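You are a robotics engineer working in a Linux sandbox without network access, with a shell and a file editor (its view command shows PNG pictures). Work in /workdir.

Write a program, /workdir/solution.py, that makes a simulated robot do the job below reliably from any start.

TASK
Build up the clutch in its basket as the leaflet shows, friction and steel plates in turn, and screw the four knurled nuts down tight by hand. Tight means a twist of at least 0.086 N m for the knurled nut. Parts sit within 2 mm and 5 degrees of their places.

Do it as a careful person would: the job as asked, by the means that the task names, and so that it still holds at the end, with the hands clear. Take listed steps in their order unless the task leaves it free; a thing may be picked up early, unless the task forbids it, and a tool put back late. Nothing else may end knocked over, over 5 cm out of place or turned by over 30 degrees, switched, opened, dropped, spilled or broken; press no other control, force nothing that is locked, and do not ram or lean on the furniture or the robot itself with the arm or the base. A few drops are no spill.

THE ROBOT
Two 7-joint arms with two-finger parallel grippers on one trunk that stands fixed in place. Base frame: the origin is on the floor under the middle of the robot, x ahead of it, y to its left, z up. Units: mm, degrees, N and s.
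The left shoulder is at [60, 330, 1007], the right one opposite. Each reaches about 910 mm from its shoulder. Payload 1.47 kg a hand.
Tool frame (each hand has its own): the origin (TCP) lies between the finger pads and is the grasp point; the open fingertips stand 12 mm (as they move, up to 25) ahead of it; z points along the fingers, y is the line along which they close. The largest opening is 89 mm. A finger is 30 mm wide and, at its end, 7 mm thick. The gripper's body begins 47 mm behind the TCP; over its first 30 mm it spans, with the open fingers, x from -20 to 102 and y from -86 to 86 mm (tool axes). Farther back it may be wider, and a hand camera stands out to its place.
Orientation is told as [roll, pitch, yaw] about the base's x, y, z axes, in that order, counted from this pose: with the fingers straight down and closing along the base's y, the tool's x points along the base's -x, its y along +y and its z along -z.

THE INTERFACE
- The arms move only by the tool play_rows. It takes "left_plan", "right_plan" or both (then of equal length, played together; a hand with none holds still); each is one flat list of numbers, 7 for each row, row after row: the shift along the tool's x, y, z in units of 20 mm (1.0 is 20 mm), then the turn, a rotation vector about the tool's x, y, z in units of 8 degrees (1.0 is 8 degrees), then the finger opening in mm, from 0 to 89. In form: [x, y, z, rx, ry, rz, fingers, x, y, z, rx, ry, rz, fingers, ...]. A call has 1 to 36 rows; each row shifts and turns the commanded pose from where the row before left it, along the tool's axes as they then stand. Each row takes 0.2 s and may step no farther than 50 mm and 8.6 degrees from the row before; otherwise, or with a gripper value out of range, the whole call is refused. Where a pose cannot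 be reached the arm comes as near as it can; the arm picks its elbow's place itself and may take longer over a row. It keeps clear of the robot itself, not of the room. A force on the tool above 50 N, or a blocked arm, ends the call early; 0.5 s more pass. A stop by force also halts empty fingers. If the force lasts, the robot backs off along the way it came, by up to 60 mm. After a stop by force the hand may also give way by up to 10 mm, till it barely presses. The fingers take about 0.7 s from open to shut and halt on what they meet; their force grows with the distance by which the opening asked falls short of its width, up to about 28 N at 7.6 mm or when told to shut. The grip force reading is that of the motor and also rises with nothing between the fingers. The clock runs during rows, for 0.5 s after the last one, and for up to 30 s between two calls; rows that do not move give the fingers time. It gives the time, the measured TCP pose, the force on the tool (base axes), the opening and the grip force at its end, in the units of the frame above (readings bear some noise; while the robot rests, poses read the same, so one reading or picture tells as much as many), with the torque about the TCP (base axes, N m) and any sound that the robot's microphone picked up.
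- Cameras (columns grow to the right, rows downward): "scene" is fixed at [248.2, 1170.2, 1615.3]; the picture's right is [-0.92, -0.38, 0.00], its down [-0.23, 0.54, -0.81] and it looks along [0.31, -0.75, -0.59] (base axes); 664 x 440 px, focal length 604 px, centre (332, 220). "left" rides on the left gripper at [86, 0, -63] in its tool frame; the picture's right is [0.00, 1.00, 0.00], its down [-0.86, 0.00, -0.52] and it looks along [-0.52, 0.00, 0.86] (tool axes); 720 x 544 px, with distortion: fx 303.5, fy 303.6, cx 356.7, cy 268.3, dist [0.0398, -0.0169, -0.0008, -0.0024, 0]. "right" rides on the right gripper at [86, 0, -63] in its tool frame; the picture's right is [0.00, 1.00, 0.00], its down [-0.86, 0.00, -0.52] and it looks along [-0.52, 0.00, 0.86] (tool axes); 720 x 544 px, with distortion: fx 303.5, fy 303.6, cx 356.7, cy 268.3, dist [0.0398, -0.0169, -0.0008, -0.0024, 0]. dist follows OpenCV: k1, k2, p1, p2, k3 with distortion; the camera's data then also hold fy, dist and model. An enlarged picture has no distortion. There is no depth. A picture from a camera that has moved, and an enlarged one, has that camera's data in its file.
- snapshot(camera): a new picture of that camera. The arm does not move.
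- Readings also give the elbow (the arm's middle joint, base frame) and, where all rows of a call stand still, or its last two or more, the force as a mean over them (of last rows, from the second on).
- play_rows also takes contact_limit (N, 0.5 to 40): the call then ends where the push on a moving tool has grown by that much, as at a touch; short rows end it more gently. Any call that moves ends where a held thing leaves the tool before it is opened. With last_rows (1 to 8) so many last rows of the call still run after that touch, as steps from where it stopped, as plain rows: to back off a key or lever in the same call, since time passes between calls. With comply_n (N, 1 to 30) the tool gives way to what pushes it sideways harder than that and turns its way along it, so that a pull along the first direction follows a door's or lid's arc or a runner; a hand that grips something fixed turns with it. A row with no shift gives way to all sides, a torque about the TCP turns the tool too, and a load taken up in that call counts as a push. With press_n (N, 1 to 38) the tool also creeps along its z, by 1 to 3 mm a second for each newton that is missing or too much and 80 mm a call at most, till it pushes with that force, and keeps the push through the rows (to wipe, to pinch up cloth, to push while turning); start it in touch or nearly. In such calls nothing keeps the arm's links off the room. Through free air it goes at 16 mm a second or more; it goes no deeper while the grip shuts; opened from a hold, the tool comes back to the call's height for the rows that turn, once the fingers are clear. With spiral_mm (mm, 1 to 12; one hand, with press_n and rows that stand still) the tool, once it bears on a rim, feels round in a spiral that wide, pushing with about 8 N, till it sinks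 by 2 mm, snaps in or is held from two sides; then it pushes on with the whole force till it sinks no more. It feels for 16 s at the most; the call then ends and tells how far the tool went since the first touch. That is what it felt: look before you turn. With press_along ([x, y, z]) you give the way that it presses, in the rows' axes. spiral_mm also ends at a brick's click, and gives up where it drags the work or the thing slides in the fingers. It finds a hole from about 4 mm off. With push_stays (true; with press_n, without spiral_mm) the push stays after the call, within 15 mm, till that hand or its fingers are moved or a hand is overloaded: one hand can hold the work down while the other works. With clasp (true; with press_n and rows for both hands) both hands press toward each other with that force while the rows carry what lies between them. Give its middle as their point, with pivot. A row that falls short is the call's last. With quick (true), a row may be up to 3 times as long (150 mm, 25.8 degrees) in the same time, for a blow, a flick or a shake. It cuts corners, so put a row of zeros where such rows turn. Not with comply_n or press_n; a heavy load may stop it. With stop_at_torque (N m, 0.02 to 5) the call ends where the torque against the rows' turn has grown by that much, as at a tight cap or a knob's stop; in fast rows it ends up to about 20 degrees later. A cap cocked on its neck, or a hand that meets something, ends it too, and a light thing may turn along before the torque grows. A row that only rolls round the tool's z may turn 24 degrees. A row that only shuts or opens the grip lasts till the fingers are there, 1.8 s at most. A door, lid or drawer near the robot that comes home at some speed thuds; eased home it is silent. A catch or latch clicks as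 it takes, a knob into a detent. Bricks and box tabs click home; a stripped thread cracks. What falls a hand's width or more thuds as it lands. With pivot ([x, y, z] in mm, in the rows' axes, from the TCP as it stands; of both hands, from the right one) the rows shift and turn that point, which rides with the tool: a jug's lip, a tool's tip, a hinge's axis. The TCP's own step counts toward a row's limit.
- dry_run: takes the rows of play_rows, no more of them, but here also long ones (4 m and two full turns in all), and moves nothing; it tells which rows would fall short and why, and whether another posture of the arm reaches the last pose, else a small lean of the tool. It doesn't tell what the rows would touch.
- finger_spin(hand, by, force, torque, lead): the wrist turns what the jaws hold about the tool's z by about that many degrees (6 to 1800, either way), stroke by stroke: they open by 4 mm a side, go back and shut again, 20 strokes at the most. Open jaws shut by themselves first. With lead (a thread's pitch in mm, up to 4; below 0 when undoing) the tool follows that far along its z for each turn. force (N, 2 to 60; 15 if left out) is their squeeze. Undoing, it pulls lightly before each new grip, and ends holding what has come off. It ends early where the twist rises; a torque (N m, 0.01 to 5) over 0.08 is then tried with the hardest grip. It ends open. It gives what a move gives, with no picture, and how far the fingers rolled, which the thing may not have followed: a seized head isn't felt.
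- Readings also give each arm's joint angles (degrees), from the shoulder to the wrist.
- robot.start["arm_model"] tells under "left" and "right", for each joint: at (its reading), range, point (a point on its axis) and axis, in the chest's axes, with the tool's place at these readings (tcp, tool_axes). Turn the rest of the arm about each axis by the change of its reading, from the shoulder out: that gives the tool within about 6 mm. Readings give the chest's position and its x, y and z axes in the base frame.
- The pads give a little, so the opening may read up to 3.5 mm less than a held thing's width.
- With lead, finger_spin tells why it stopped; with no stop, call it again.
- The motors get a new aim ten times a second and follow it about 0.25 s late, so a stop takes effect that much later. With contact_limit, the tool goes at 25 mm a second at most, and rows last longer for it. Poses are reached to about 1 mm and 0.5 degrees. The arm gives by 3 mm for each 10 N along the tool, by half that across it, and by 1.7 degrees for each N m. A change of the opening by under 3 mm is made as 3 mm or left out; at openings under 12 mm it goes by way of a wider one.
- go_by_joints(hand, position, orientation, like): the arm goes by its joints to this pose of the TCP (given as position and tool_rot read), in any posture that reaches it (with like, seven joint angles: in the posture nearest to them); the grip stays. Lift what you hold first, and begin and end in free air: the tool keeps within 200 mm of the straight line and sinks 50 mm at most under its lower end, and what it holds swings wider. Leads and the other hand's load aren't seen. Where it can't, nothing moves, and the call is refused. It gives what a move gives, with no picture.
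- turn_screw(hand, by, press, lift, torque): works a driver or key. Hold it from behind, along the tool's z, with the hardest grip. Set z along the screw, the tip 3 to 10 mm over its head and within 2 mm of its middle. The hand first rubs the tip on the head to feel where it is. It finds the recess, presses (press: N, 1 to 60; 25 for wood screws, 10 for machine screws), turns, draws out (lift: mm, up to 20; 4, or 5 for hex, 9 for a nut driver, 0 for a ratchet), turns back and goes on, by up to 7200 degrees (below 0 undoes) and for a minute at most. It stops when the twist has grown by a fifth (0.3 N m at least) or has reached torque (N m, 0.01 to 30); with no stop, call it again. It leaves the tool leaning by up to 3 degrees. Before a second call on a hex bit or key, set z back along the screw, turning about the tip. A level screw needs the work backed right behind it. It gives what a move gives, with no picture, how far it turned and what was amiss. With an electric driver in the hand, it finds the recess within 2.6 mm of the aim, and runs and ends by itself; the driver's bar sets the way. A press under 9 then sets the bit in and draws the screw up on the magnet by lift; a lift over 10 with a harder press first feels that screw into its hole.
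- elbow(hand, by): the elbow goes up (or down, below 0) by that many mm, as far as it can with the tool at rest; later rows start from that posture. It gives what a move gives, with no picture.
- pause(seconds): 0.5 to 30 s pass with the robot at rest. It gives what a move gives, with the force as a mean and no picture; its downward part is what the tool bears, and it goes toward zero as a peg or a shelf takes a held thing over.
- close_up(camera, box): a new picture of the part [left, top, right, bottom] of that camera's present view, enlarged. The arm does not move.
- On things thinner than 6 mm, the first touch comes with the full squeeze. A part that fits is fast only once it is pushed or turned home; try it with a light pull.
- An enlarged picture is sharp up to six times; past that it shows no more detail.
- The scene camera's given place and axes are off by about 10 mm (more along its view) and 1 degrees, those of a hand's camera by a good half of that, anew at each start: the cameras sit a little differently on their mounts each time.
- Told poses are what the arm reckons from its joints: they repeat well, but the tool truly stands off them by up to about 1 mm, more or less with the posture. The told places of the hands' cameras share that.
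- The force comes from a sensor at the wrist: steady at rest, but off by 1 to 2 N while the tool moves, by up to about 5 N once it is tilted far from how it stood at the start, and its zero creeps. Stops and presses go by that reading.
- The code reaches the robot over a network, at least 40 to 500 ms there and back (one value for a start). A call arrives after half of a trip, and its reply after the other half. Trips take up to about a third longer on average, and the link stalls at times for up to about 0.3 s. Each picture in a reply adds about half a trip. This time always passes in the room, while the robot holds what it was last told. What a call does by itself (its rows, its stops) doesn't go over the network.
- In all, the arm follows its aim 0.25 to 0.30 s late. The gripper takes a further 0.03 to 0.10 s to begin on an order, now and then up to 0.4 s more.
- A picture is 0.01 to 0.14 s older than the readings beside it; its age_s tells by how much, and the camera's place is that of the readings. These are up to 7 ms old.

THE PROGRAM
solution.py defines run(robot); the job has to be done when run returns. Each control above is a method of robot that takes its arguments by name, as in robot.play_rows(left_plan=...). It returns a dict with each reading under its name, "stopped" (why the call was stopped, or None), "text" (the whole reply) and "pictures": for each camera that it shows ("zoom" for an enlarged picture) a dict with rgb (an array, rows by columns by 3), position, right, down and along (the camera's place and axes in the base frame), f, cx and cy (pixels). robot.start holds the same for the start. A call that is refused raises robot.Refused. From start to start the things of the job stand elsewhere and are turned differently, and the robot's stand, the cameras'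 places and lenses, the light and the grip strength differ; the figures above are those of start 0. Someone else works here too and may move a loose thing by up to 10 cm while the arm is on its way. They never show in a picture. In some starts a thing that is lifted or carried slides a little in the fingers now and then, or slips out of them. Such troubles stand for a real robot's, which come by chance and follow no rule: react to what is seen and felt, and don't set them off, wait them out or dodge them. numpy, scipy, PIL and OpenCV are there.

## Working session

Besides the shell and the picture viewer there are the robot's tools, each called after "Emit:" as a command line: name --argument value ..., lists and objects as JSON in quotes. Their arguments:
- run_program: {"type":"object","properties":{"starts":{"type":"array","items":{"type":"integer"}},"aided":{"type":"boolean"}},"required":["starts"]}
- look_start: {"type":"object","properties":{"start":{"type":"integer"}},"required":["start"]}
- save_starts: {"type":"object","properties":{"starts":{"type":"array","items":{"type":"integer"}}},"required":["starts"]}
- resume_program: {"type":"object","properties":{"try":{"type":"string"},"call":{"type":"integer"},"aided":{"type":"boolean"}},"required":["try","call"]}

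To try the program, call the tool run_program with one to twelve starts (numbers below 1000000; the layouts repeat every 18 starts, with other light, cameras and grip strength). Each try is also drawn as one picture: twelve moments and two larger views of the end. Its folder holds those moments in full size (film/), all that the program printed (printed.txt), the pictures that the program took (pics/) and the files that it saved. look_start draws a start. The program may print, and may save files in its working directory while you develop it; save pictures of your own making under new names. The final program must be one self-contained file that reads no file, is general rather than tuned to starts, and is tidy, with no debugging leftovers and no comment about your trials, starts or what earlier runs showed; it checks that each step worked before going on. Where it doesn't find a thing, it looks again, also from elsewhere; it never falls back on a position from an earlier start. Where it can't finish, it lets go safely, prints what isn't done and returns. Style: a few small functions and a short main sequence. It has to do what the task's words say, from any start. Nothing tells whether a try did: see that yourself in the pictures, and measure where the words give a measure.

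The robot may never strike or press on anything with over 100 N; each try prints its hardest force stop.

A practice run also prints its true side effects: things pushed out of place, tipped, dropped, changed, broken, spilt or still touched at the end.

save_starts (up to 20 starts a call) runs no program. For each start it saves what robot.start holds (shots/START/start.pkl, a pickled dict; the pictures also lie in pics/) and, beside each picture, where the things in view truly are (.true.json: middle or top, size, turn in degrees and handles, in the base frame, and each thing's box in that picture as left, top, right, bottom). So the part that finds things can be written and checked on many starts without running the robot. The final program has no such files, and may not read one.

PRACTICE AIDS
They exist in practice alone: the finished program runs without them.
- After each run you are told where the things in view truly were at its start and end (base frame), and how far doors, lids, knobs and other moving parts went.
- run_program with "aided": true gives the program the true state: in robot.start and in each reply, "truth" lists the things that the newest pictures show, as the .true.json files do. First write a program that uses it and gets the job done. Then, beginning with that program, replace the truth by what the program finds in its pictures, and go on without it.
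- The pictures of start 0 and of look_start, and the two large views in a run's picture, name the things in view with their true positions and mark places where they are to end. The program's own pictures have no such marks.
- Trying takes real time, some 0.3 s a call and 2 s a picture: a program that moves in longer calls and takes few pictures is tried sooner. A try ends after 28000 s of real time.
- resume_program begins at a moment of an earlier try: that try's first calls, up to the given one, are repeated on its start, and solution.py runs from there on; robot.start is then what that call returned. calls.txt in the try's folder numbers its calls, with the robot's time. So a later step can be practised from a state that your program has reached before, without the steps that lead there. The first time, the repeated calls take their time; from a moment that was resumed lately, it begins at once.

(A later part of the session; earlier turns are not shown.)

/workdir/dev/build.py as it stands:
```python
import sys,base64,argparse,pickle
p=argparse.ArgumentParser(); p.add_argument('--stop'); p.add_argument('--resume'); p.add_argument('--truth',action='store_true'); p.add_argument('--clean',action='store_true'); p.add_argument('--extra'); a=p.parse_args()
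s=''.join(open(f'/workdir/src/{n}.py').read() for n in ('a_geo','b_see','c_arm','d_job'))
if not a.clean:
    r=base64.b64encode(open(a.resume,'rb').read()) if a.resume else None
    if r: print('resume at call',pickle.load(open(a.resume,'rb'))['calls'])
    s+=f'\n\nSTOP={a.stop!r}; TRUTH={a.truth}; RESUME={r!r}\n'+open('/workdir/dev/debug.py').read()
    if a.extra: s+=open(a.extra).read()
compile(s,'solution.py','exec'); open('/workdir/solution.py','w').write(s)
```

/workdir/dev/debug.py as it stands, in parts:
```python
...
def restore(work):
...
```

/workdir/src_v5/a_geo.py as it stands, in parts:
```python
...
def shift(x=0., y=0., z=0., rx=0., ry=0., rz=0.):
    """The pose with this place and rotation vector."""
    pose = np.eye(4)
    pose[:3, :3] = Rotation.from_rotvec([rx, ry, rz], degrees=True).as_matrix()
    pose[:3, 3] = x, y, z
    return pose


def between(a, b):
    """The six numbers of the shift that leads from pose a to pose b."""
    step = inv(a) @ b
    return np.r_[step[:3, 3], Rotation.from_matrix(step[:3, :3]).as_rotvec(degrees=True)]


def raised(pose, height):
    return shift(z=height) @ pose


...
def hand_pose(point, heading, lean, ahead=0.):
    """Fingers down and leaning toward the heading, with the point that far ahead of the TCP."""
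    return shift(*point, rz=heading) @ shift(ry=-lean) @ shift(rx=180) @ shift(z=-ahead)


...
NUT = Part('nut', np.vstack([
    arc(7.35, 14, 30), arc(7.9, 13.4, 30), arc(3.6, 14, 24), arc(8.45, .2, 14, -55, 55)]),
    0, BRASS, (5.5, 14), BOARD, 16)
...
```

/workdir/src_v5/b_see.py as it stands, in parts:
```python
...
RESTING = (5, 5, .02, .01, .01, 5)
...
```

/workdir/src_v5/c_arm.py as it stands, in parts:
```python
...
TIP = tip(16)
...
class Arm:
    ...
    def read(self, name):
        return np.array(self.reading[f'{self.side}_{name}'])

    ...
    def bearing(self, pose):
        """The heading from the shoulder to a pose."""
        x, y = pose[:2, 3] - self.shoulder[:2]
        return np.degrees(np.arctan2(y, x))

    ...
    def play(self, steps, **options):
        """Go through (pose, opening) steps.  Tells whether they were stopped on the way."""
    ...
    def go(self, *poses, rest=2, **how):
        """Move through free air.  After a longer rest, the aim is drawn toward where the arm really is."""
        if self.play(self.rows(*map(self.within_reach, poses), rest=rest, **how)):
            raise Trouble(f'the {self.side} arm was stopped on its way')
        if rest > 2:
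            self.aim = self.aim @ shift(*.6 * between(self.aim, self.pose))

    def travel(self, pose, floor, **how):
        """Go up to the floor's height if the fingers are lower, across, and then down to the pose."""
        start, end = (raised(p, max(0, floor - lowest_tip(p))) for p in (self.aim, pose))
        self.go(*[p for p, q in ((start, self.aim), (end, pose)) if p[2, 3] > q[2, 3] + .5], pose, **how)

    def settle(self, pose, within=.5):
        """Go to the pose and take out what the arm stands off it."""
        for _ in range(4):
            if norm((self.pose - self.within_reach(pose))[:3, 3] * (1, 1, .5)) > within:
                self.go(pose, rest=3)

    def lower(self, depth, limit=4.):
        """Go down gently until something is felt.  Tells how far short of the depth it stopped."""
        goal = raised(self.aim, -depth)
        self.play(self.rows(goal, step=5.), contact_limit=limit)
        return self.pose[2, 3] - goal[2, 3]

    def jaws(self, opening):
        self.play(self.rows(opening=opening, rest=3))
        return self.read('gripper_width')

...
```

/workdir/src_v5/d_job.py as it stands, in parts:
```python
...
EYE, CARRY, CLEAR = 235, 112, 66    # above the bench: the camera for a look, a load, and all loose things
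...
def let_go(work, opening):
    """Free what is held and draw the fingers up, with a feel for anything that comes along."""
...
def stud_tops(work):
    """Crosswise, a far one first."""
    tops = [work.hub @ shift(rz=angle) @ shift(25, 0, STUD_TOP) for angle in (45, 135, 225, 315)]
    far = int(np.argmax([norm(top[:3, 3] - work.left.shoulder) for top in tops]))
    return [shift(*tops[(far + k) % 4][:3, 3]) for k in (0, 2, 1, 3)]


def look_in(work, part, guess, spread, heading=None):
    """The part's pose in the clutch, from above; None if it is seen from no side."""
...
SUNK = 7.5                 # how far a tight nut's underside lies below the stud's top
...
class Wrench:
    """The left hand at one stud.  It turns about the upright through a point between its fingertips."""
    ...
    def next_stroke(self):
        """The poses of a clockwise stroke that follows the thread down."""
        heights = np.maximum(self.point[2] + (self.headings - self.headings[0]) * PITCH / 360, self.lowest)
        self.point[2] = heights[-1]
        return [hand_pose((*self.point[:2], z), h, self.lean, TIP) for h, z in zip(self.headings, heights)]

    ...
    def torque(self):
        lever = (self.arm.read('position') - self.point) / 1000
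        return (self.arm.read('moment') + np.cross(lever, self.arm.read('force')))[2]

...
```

```bash
cd /workdir; cat > dev/x6.py <<'E'
# test: twist against true angle
def nut_yaw(arm):
    p = (arm.pose @ shift(z=TIP))[:2, 3]
    r = [t['yaw'] for t in STATE['robot'].snapshot(camera='left').get('truth', []) if t['name'] == 'knurled nut' and norm(np.array(t['centre'][:2]) - p) < 10]
    return int(r[0]) if r else None
def mean_torque(w, n=3):
    t = []
    for _ in range(n):
        w.arm.reading = STATE['robot'].pause(seconds=.5); t.append(w.torque())
    return np.mean(t)
def approach(work, top, depth=6.5, lean=None, sweep=None):
    arm, w = work.left, Wrench(work.left, top)
    if lean is not None:
        w.lean, w.sweep = lean, sweep; w.headings = arm.bearing(top) + np.arange(sweep / 2, -sweep / 2 - 1, -8.5)
    nut = look_in(work, NUT, raised(top, -SUNK), RESTING)
    w.point = nut[:3, 3] + (0, 0, depth); w.lowest = w.point[2]
    above = hand_pose(w.point + (0, 0, 18), w.headings[-1], w.lean, TIP)
    arm.travel(above, work.bench + CARRY, opening=22, rest=3); arm.settle(above); arm.lower(18)
    print('lean', w.lean, 'sweep', w.sweep, 'depth', depth, 'yaw', nut_yaw(arm))
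    return w
def stroke(w, back=False):
    s = w.next_stroke(); arm = w.arm
    if back: s = s[::-1]
    arm.go(*[p for p in s[::-1]][-1:], opening=22, rest=1) if norm(between(arm.aim, s[0])) < 9 else w.play([(p, 22) for p in s[::-1]])
    z0 = mean_torque(w); w.play([(s[0], 0)] * 3); out = [mean_torque(w) - z0]; fs = []
    for first in range(1, len(s), 2):
        w.play([(p, 0) for p in s[first:first + 2]]); a = w.torque(); out.append((a + 2 * mean_torque(w, 2)) / 3 - z0); fs.append(norm(arm.read('force')))
    g = arm.read('gripper_width'), arm.read('grip_force'); arm.jaws(22); out.append(mean_torque(w) - z0)
    print('  ', (np.array(out) * 1000).round().astype(int).tolist(), 'F', np.round(fs).astype(int).tolist(), *g, 'yaw', nut_yaw(arm))
def steps(work):
    restore(work); STATE['work'] = work
    yield 'test', test, ()
E
cat dev/x6.py > dev/x7.py; cat >> dev/x7.py <<'E'
def test(work):
    tops = stud_tops(work)
    for k, n in ((0, 4), (1, 3), (2, 3), (3, 3), (0, 3)):
        print('nut', k + 1); w = approach(work, tops[k])
        for i in range(n): stroke(w)
        let_go(work, 22)
E
python3 dev/build.py --truth --resume runs/035_start45/state_final_tightening_1.pkl --extra dev/x7.py
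```

```text
resume at call 880
```

Emit:
resume_program --try "035_start45" --call 880 --aided true

```text
start 45: the program ran to its end; ended at 2784 s after 493 calls; force stops 0; side effects: none; picture: runs/036_start45/film.png
truly, at the start (base frame, mm): clutch hub middle [615.0, 223.0, 769.0], turned -70.0 degrees; friction plate middle [611.0, 368.0, 751.0], turned -70.0 degrees; steel plate middle [637.0, -58.0, 750.0], turned -95.0 degrees; friction plate middle [617.0, 508.0, 751.0], turned -70.0 degrees; steel plate middle [608.0, -195.0, 750.0], turned -81.0 degrees; friction plate middle [755.0, 362.0, 751.0], turned -70.0 degrees; steel plate middle [778.0, -87.0, 750.0], turned -67.0 degrees; friction plate middle [761.0, 502.0, 751.0], turned -70.0 degrees; pressure plate middle [749.0, -224.0, 760.0], turned -92.0 degrees; clutch lifter middle [615.0, 88.0, 755.0], turned -90.0 degrees; clutch spring middle [615.0, 48.0, 770.0], turned -90.0 degrees; clutch spring middle [659.0, 128.0, 770.0], turned -90.0 degrees; clutch spring middle [659.0, 88.0, 770.0], turned -90.0 degrees; clutch spring middle [659.0, 48.0, 770.0], turned -90.0 degrees; knurled nut middle [571.0, 128.0, 765.0], turned 180.0 degrees; knurled nut middle [571.0, 88.0, 765.0], turned 180.0 degrees
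truly, at the end (base frame, mm): clutch hub middle [785.0, 160.0, 805.0], turned -92.0 degrees; friction plate middle [785.0, 160.0, 782.0], turned -46.0 degrees; friction plate middle [785.0, 160.0, 786.0], turned -46.0 degrees; friction plate middle [785.0, 160.0, 791.0], turned -46.0 degrees; friction plate middle [785.0, 160.0, 796.0], turned -46.0 degrees; pressure plate middle [785.0, 160.0, 809.0], turned -91.0 degrees; clutch spring middle [804.0, 141.0, 815.0], turned -99.0 degrees; clutch spring middle [769.0, 177.0, 815.0], turned -96.0 degrees; clutch spring middle [804.0, 176.0, 815.0], turned -96.0 degrees; clutch spring middle [767.0, 142.0, 815.0], turned -95.0 degrees; knurled nut middle [802.0, 141.0, 834.0], turned 116.0 degrees; knurled nut middle [767.0, 142.0, 834.0], turned 101.0 degrees; knurled nut middle [768.0, 178.0, 834.0], turned 100.0 degrees; knurled nut middle [803.0, 177.0, 834.0], turned 93.0 degrees; rusty damper bush middle [655.0, -361.0, 807.0], turned 10.0 degrees; sprocket carrier middle [685.0, -390.0, 829.0], turned -90.0 degrees
nut 1
lean 18 sweep 85 depth 6.5 yaw -167
   [12, 5, 8, 18, 40, 125, 43] F [3, 3, 2, 3, 2] 15.9 22.0 yaw 117
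   [7, 10, 87, 15, 65, 70, 42] F [2, 3, 3, 1, 2] 15.9 21.6 yaw 117
   [5, -8, 47, 2, 47, 73, 38] F [3, 1, 2, 2, 2] 15.9 21.6 yaw 117
   [2, 21, 42, 50, 89, 108, 30] F [3, 2, 1, 1, 4] 15.9 22.3 yaw 117
nut 2
lean 6 sweep 102 depth 6.5 yaw None
   [7, 22, 39, 29, 24, 34, 31, 1] F [4, 3, 1, 1, 1, 1] 15.6 21.8 yaw None
   [6, 57, 38, 23, 55, -3, 52, 15] F [3, 3, 1, 1, 0, 1] 15.9 21.7 yaw None
   [18, 59, -2, 29, 47, 62, 11, 18] F [4, 4, 1, 1, 1, 0] 15.9 21.7 yaw None
nut 3
lean 16 sweep 85 depth 6.5 yaw None
   [19, 49, 23, 48, 30, 44, 25] F [1, 0, 1, 1, 3] 15.6 22.4 yaw None
   [-3, 52, 45, 52, 70, 39, 32] F [2, 2, 1, 1, 3] 15.6 22.2 yaw None
   [7, 46, -17, 22, 46, 29, 21] F [2, 2, 1, 1, 3] 15.6 21.7 yaw None
nut 4
lean 8 sweep 85 depth 6.5 yaw 122
   [16, 12, 26, 26, 4, 23, 2] F [1, 1, 1, 1, 1] 15.9 22.3 yaw 103
   [38, 9, 39, 36, -8, 54, 15] F [4, 3, 1, 2, 2] 15.9 21.9 yaw 102
   [31, 32, 26, 52, 24, 41, 25] F [1, 1, 1, 1, 1] 15.9 21.8 yaw 101
nut 1
lean 18 sweep 85 depth 6.5 yaw 117
   [8, 18, 70, 27, 61, 114, 33] F [1, 2, 1, 1, 1] 15.9 21.9 yaw 117
   [1, 11, 76, 18, 76, 95, 29] F [1, 2, 1, 1, 1] 15.9 22.0 yaw 116
   [0, 3, 24, 32, 40, 82, 25] F [1, 2, 2, 1, 1] 15.9 22.0 yaw 116
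```

```bash
cd /workdir; cat dev/x6.py > dev/x7.py; cat >> dev/x7.py <<'E'
def fine(w, step=2.5, n=18, h0=None):
    arm = w.arm; h0 = w.headings[0] if h0 is None else h0
    P = [hand_pose(w.point, h0 - step * i, w.lean, TIP) for i in range(n + 1)]
    arm.go(P[0], opening=22, rest=3)
    z0 = mean_torque(w); w.play([(P[0], 0)] * 3); out = [mean_torque(w) - z0]; ws = []; later = []
    for p in P[1:]:
        w.play([(p, 0)]); out.append(w.torque() - z0); ws.append(int(10 * arm.read('gripper_width')) - 150)
    later = [mean_torque(w, 1) - z0 for _ in range(4)]
    g = arm.read('grip_force'); arm.jaws(22); later.append(mean_torque(w) - z0)
    r = lambda x: ' '.join(str(int(1000 * v)) for v in x)
    print('  ', r(out), '|', r(later), '| w', ' '.join(map(str, ws)), g, 'yaw', nut_yaw(arm))
def test(work):
    tops = stud_tops(work); arm = work.left; R = STATE['robot']
    w = approach(work, tops[3], 6.5, 4, 51); fine(w); fine(w)
    for d in (3.5, 1, -2):
        w.point[2] += d - w.point[2] + w.lowest - 6.5; print('depth', d); fine(w)
    w.point[2] = w.lowest - 3
    arm.go(hand_pose(w.point, arm.bearing(tops[3]), 2, TIP), rest=3)
    for tq in (.1, .2, .4):
        arm.reading = R.finger_spin(hand='left', by=120, force=60, torque=tq); arm.aim = arm.pose
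        print('spin', tq, arm.reading['text'][-110:].replace('\n', ' '), nut_yaw(arm))
E
python3 dev/build.py --truth --resume runs/035_start45/state_final_tightening_1.pkl --extra dev/x7.py
```

```text
resume at call 880
```

Emit:
resume_program --try "035_start45" --call 880 --aided true

```text
start 45: the program ran to its end; ended at 2325 s after 188 calls; force stops 0; side effects: none; picture: runs/037_start45/film.png
truly, at the start (base frame, mm): clutch hub middle [615.0, 223.0, 769.0], turned -70.0 degrees; friction plate middle [611.0, 368.0, 751.0], turned -70.0 degrees; steel plate middle [637.0, -58.0, 750.0], turned -95.0 degrees; friction plate middle [617.0, 508.0, 751.0], turned -70.0 degrees; steel plate middle [608.0, -195.0, 750.0], turned -81.0 degrees; friction plate middle [755.0, 362.0, 751.0], turned -70.0 degrees; steel plate middle [778.0, -87.0, 750.0], turned -67.0 degrees; friction plate middle [761.0, 502.0, 751.0], turned -70.0 degrees; pressure plate middle [749.0, -224.0, 760.0], turned -92.0 degrees; clutch lifter middle [615.0, 88.0, 755.0], turned -90.0 degrees; clutch spring middle [615.0, 48.0, 770.0], turned -90.0 degrees; clutch spring middle [659.0, 128.0, 770.0], turned -90.0 degrees; clutch spring middle [659.0, 88.0, 770.0], turned -90.0 degrees; clutch spring middle [659.0, 48.0, 770.0], turned -90.0 degrees; knurled nut middle [571.0, 128.0, 765.0], turned 180.0 degrees; knurled nut middle [571.0, 88.0, 765.0], turned 180.0 degrees
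truly, at the end (base frame, mm): clutch hub middle [785.0, 160.0, 805.0], turned -91.0 degrees; friction plate middle [785.0, 160.0, 782.0], turned -46.0 degrees; friction plate middle [785.0, 160.0, 786.0], turned -46.0 degrees; friction plate middle [785.0, 160.0, 791.0], turned -46.0 degrees; friction plate middle [785.0, 160.0, 797.0], turned -46.0 degrees; pressure plate middle [785.0, 160.0, 809.0], turned -91.0 degrees; clutch spring middle [803.0, 141.0, 815.0], turned -99.0 degrees; clutch spring middle [769.0, 177.0, 815.0], turned -94.0 degrees; clutch spring middle [804.0, 176.0, 815.0], turned -95.0 degrees; clutch spring middle [767.0, 142.0, 815.0], turned -98.0 degrees; knurled nut middle [802.0, 141.0, 834.0], turned -167.0 degrees; knurled nut middle [767.0, 142.0, 834.0], turned 105.0 degrees; knurled nut middle [768.0, 178.0, 834.0], turned 154.0 degrees; knurled nut middle [803.0, 177.0, 834.0], turned 115.0 degrees; parts board middle [615.0, 88.0, 749.0], turned -90.0 degrees; sprocket carrier middle [685.0, -390.0, 829.0], turned -90.0 degrees
lean 4 sweep 51 depth 6.5 yaw 122
   30 62 32 92 73 73 70 89 71 71 50 61 51 52 54 54 54 104 64 | 44 44 44 33 7 | w 9 9 9 6 6 6 9 9 9 9 9 9 9 6 6 6 9 9 21.7 yaw 119
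   24 54 83 74 44 84 64 74 113 84 84 64 84 54 24 55 55 55 75 | 55 45 35 45 8 | w 9 9 9 9 6 6 6 9 9 9 9 9 9 9 6 6 6 9 21.6 yaw 116
depth 3.5
   17 78 67 59 70 69 89 59 59 68 89 90 80 49 70 40 49 41 49 | 29 29 19 9 1 | w 9 9 9 9 9 9 6 6 6 9 9 9 9 9 9 9 6 6 22.2 yaw 114
depth 1
   24 81 61 60 69 77 80 60 80 90 91 90 81 100 80 61 52 51 51 | 41 41 21 21 5 | w 18 18 18 18 18 18 18 18 18 18 18 18 18 18 18 18 18 18 21.6 yaw 111
depth -2
   -12 38 69 99 39 60 60 50 50 60 100 80 59 80 70 80 60 41 30 | 30 20 10 0 -6 | w 18 18 18 18 18 18 18 18 18 14 18 18 18 18 18 18 18 18 22.0 yaw 107
spin 0.1 , [0.0, 0.0, 1.0]] fingers rolled: 1.0 strokes: 2 stopped: the twist at the wrist rose to the torque asked for 107
spin 0.2  0.0, 1006.8] chest axes: [[1.0, 0.0, 0.0], [0.0, 1.0, 0.0], [0.0, 0.0, 1.0]] fingers rolled: 120.0 strokes: 2 106
spin 0.4  0.0, 1006.8] chest axes: [[1.0, 0.0, 0.0], [0.0, 1.0, 0.0], [0.0, 0.0, 1.0]] fingers rolled: 120.0 strokes: 2 105
```

```bash
cd /workdir && ls && wc -l src/*.py && cat dev/x6.py && cat dev/x7.py
```

```text
dev
pics
runs
shots
solution.py
src
src_v1
src_v2
src_v3
src_v4
src_v5
start0
  165 src/a_geo.py
  175 src/b_see.py
  140 src/c_arm.py
  642 src/d_job.py
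 1122 total
# test: twist against true angle
def nut_yaw(arm):
    p = (arm.pose @ shift(z=TIP))[:2, 3]
    r = [t['yaw'] for t in STATE['robot'].snapshot(camera='left').get('truth', []) if t['name'] == 'knurled nut' and norm(np.array(t['centre'][:2]) - p) < 10]
    return int(r[0]) if r else None
def mean_torque(w, n=3):
    t = []
    for _ in range(n):
        w.arm.reading = STATE['robot'].pause(seconds=.5); t.append(w.torque())
    return np.mean(t)
def approach(work, top, depth=6.5, lean=None, sweep=None):
    arm, w = work.left, Wrench(work.left, top)
    if lean is not None:
        w.lean, w.sweep = lean, sweep; w.headings = arm.bearing(top) + np.arange(sweep / 2, -sweep / 2 - 1, -8.5)
    nut = look_in(work, NUT, raised(top, -SUNK), RESTING)
    w.point = nut[:3, 3] + (0, 0, depth); w.lowest = w.point[2]
    above = hand_pose(w.point + (0, 0, 18), w.headings[-1], w.lean, TIP)
    arm.travel(above, work.bench + CARRY, opening=22, rest=3); arm.settle(above); arm.lower(18)
    print('lean', w.lean, 'sweep', w.sweep, 'depth', depth, 'yaw', nut_yaw(arm))
    return w
def stroke(w, back=False):
    s = w.next_stroke(); arm = w.arm
    if back: s = s[::-1]
    arm.go(*[p for p in s[::-1]][-1:], opening=22, rest=1) if norm(between(arm.aim, s[0])) < 9 else w.play([(p, 22) for p in s[::-1]])
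    z0 = mean_torque(w); w.play([(s[0], 0)] * 3); out = [mean_torque(w) - z0]; fs = []
    for first in range(1, len(s), 2):
        w.play([(p, 0) for p in s[first:first + 2]]); a = w.torque(); out.append((a + 2 * mean_torque(w, 2)) / 3 - z0); fs.append(norm(arm.read('force')))
    g = arm.read('gripper_width'), arm.read('grip_force'); arm.jaws(22); out.append(mean_torque(w) - z0)
    print('  ', (np.array(out) * 1000).round().astype(int).tolist(), 'F', np.round(fs).astype(int).tolist(), *g, 'yaw', nut_yaw(arm))
def steps(work):
    restore(work); STATE['work'] = work
    yield 'test', test, ()
# test: twist against true angle
def nut_yaw(arm):
    p = (arm.pose @ shift(z=TIP))[:2, 3]
    r = [t['yaw'] for t in STATE['robot'].snapshot(camera='left').get('truth', []) if t['name'] == 'knurled nut' and norm(np.array(t['centre'][:2]) - p) < 10]
    return int(r[0]) if r else None
def mean_torque(w, n=3):
    t = []
    for _ in range(n):
        w.arm.reading = STATE['robot'].pause(seconds=.5); t.append(w.torque())
    return np.mean(t)
def approach(work, top, depth=6.5, lean=None, sweep=None):
    arm, w = work.left, Wrench(work.left, top)
    if lean is not None:
        w.lean, w.sweep = lean, sweep; w.headings = arm.bearing(top) + np.arange(sweep / 2, -sweep / 2 - 1, -8.5)
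    nut = look_in(work, NUT, raised(top, -SUNK), RESTING)
    w.point = nut[:3, 3] + (0, 0, depth); w.lowest = w.point[2]
    above = hand_pose(w.point + (0, 0, 18), w.headings[-1], w.lean, TIP)
    arm.travel(above, work.bench + CARRY, opening=22, rest=3); arm.settle(above); arm.lower(18)
    print('lean', w.lean, 'sweep', w.sweep, 'depth', depth, 'yaw', nut_yaw(arm))
    return w
def stroke(w, back=False):
    s = w.next_stroke(); arm = w.arm
    if back: s = s[::-1]
    arm.go(*[p for p in s[::-1]][-1:], opening=22, rest=1) if norm(between(arm.aim, s[0])) < 9 else w.play([(p, 22) for p in s[::-1]])
    z0 = mean_torque(w); w.play([(s[0], 0)] * 3); out = [mean_torque(w) - z0]; fs = []
    for first in range(1, len(s), 2):
        w.play([(p, 0) for p in s[first:first + 2]]); a = w.torque(); out.append((a + 2 * mean_torque(w, 2)) / 3 - z0); fs.append(norm(arm.read('force')))
    g = arm.read('gripper_width'), arm.read('grip_force'); arm.jaws(22); out.append(mean_torque(w) - z0)
    print('  ', (np.array(out) * 1000).round().astype(int).tolist(), 'F', np.round(fs).astype(int).tolist(), *g, 'yaw', nut_yaw(arm))
def steps(work):
    restore(work); STATE['work'] = work
    yield 'test', test, ()
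def fine(w, step=2.5, n=18, h0=None):
    arm = w.arm; h0 = w.headings[0] if h0 is None else h0
    P = [hand_pose(w.point, h0 - step * i, w.lean, TIP) for i in range(n + 1)]
    arm.go(P[0], opening=22, rest=3)
    z0 = mean_torque(w); w.play([(P[0], 0)] * 3); out = [mean_torque(w) - z0]; ws = []; later = []
    for p in P[1:]:
        w.play([(p, 0)]); out.append(w.torque() - z0); ws.append(int(10 * arm.read('gripper_width')) - 150)
    later = [mean_torque(w, 1) - z0 for _ in range(4)]
    g = arm.read('grip_force'); arm.jaws(22); later.append(mean_torque(w) - z0)
    r = lambda x: ' '.join(str(int(1000 * v)) for v in x)
    print('  ', r(out), '|', r(later), '| w', ' '.join(map(str, ws)), g, 'yaw', nut_yaw(arm))
def test(work):
    tops = stud_tops(work); arm = work.left; R = STATE['robot']
    w = approach(work, tops[3], 6.5, 4, 51); fine(w); fine(w)
    for d in (3.5, 1, -2):
        w.point[2] += d - w.point[2] + w.lowest - 6.5; print('depth', d); fine(w)
    w.point[2] = w.lowest - 3
    arm.go(hand_pose(w.point, arm.bearing(tops[3]), 2, TIP), rest=3)
    for tq in (.1, .2, .4):
        arm.reading = R.finger_spin(hand='left', by=120, force=60, torque=tq); arm.aim = arm.pose
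        print('spin', tq, arm.reading['text'][-110:].replace('\n', ' '), nut_yaw(arm))
```

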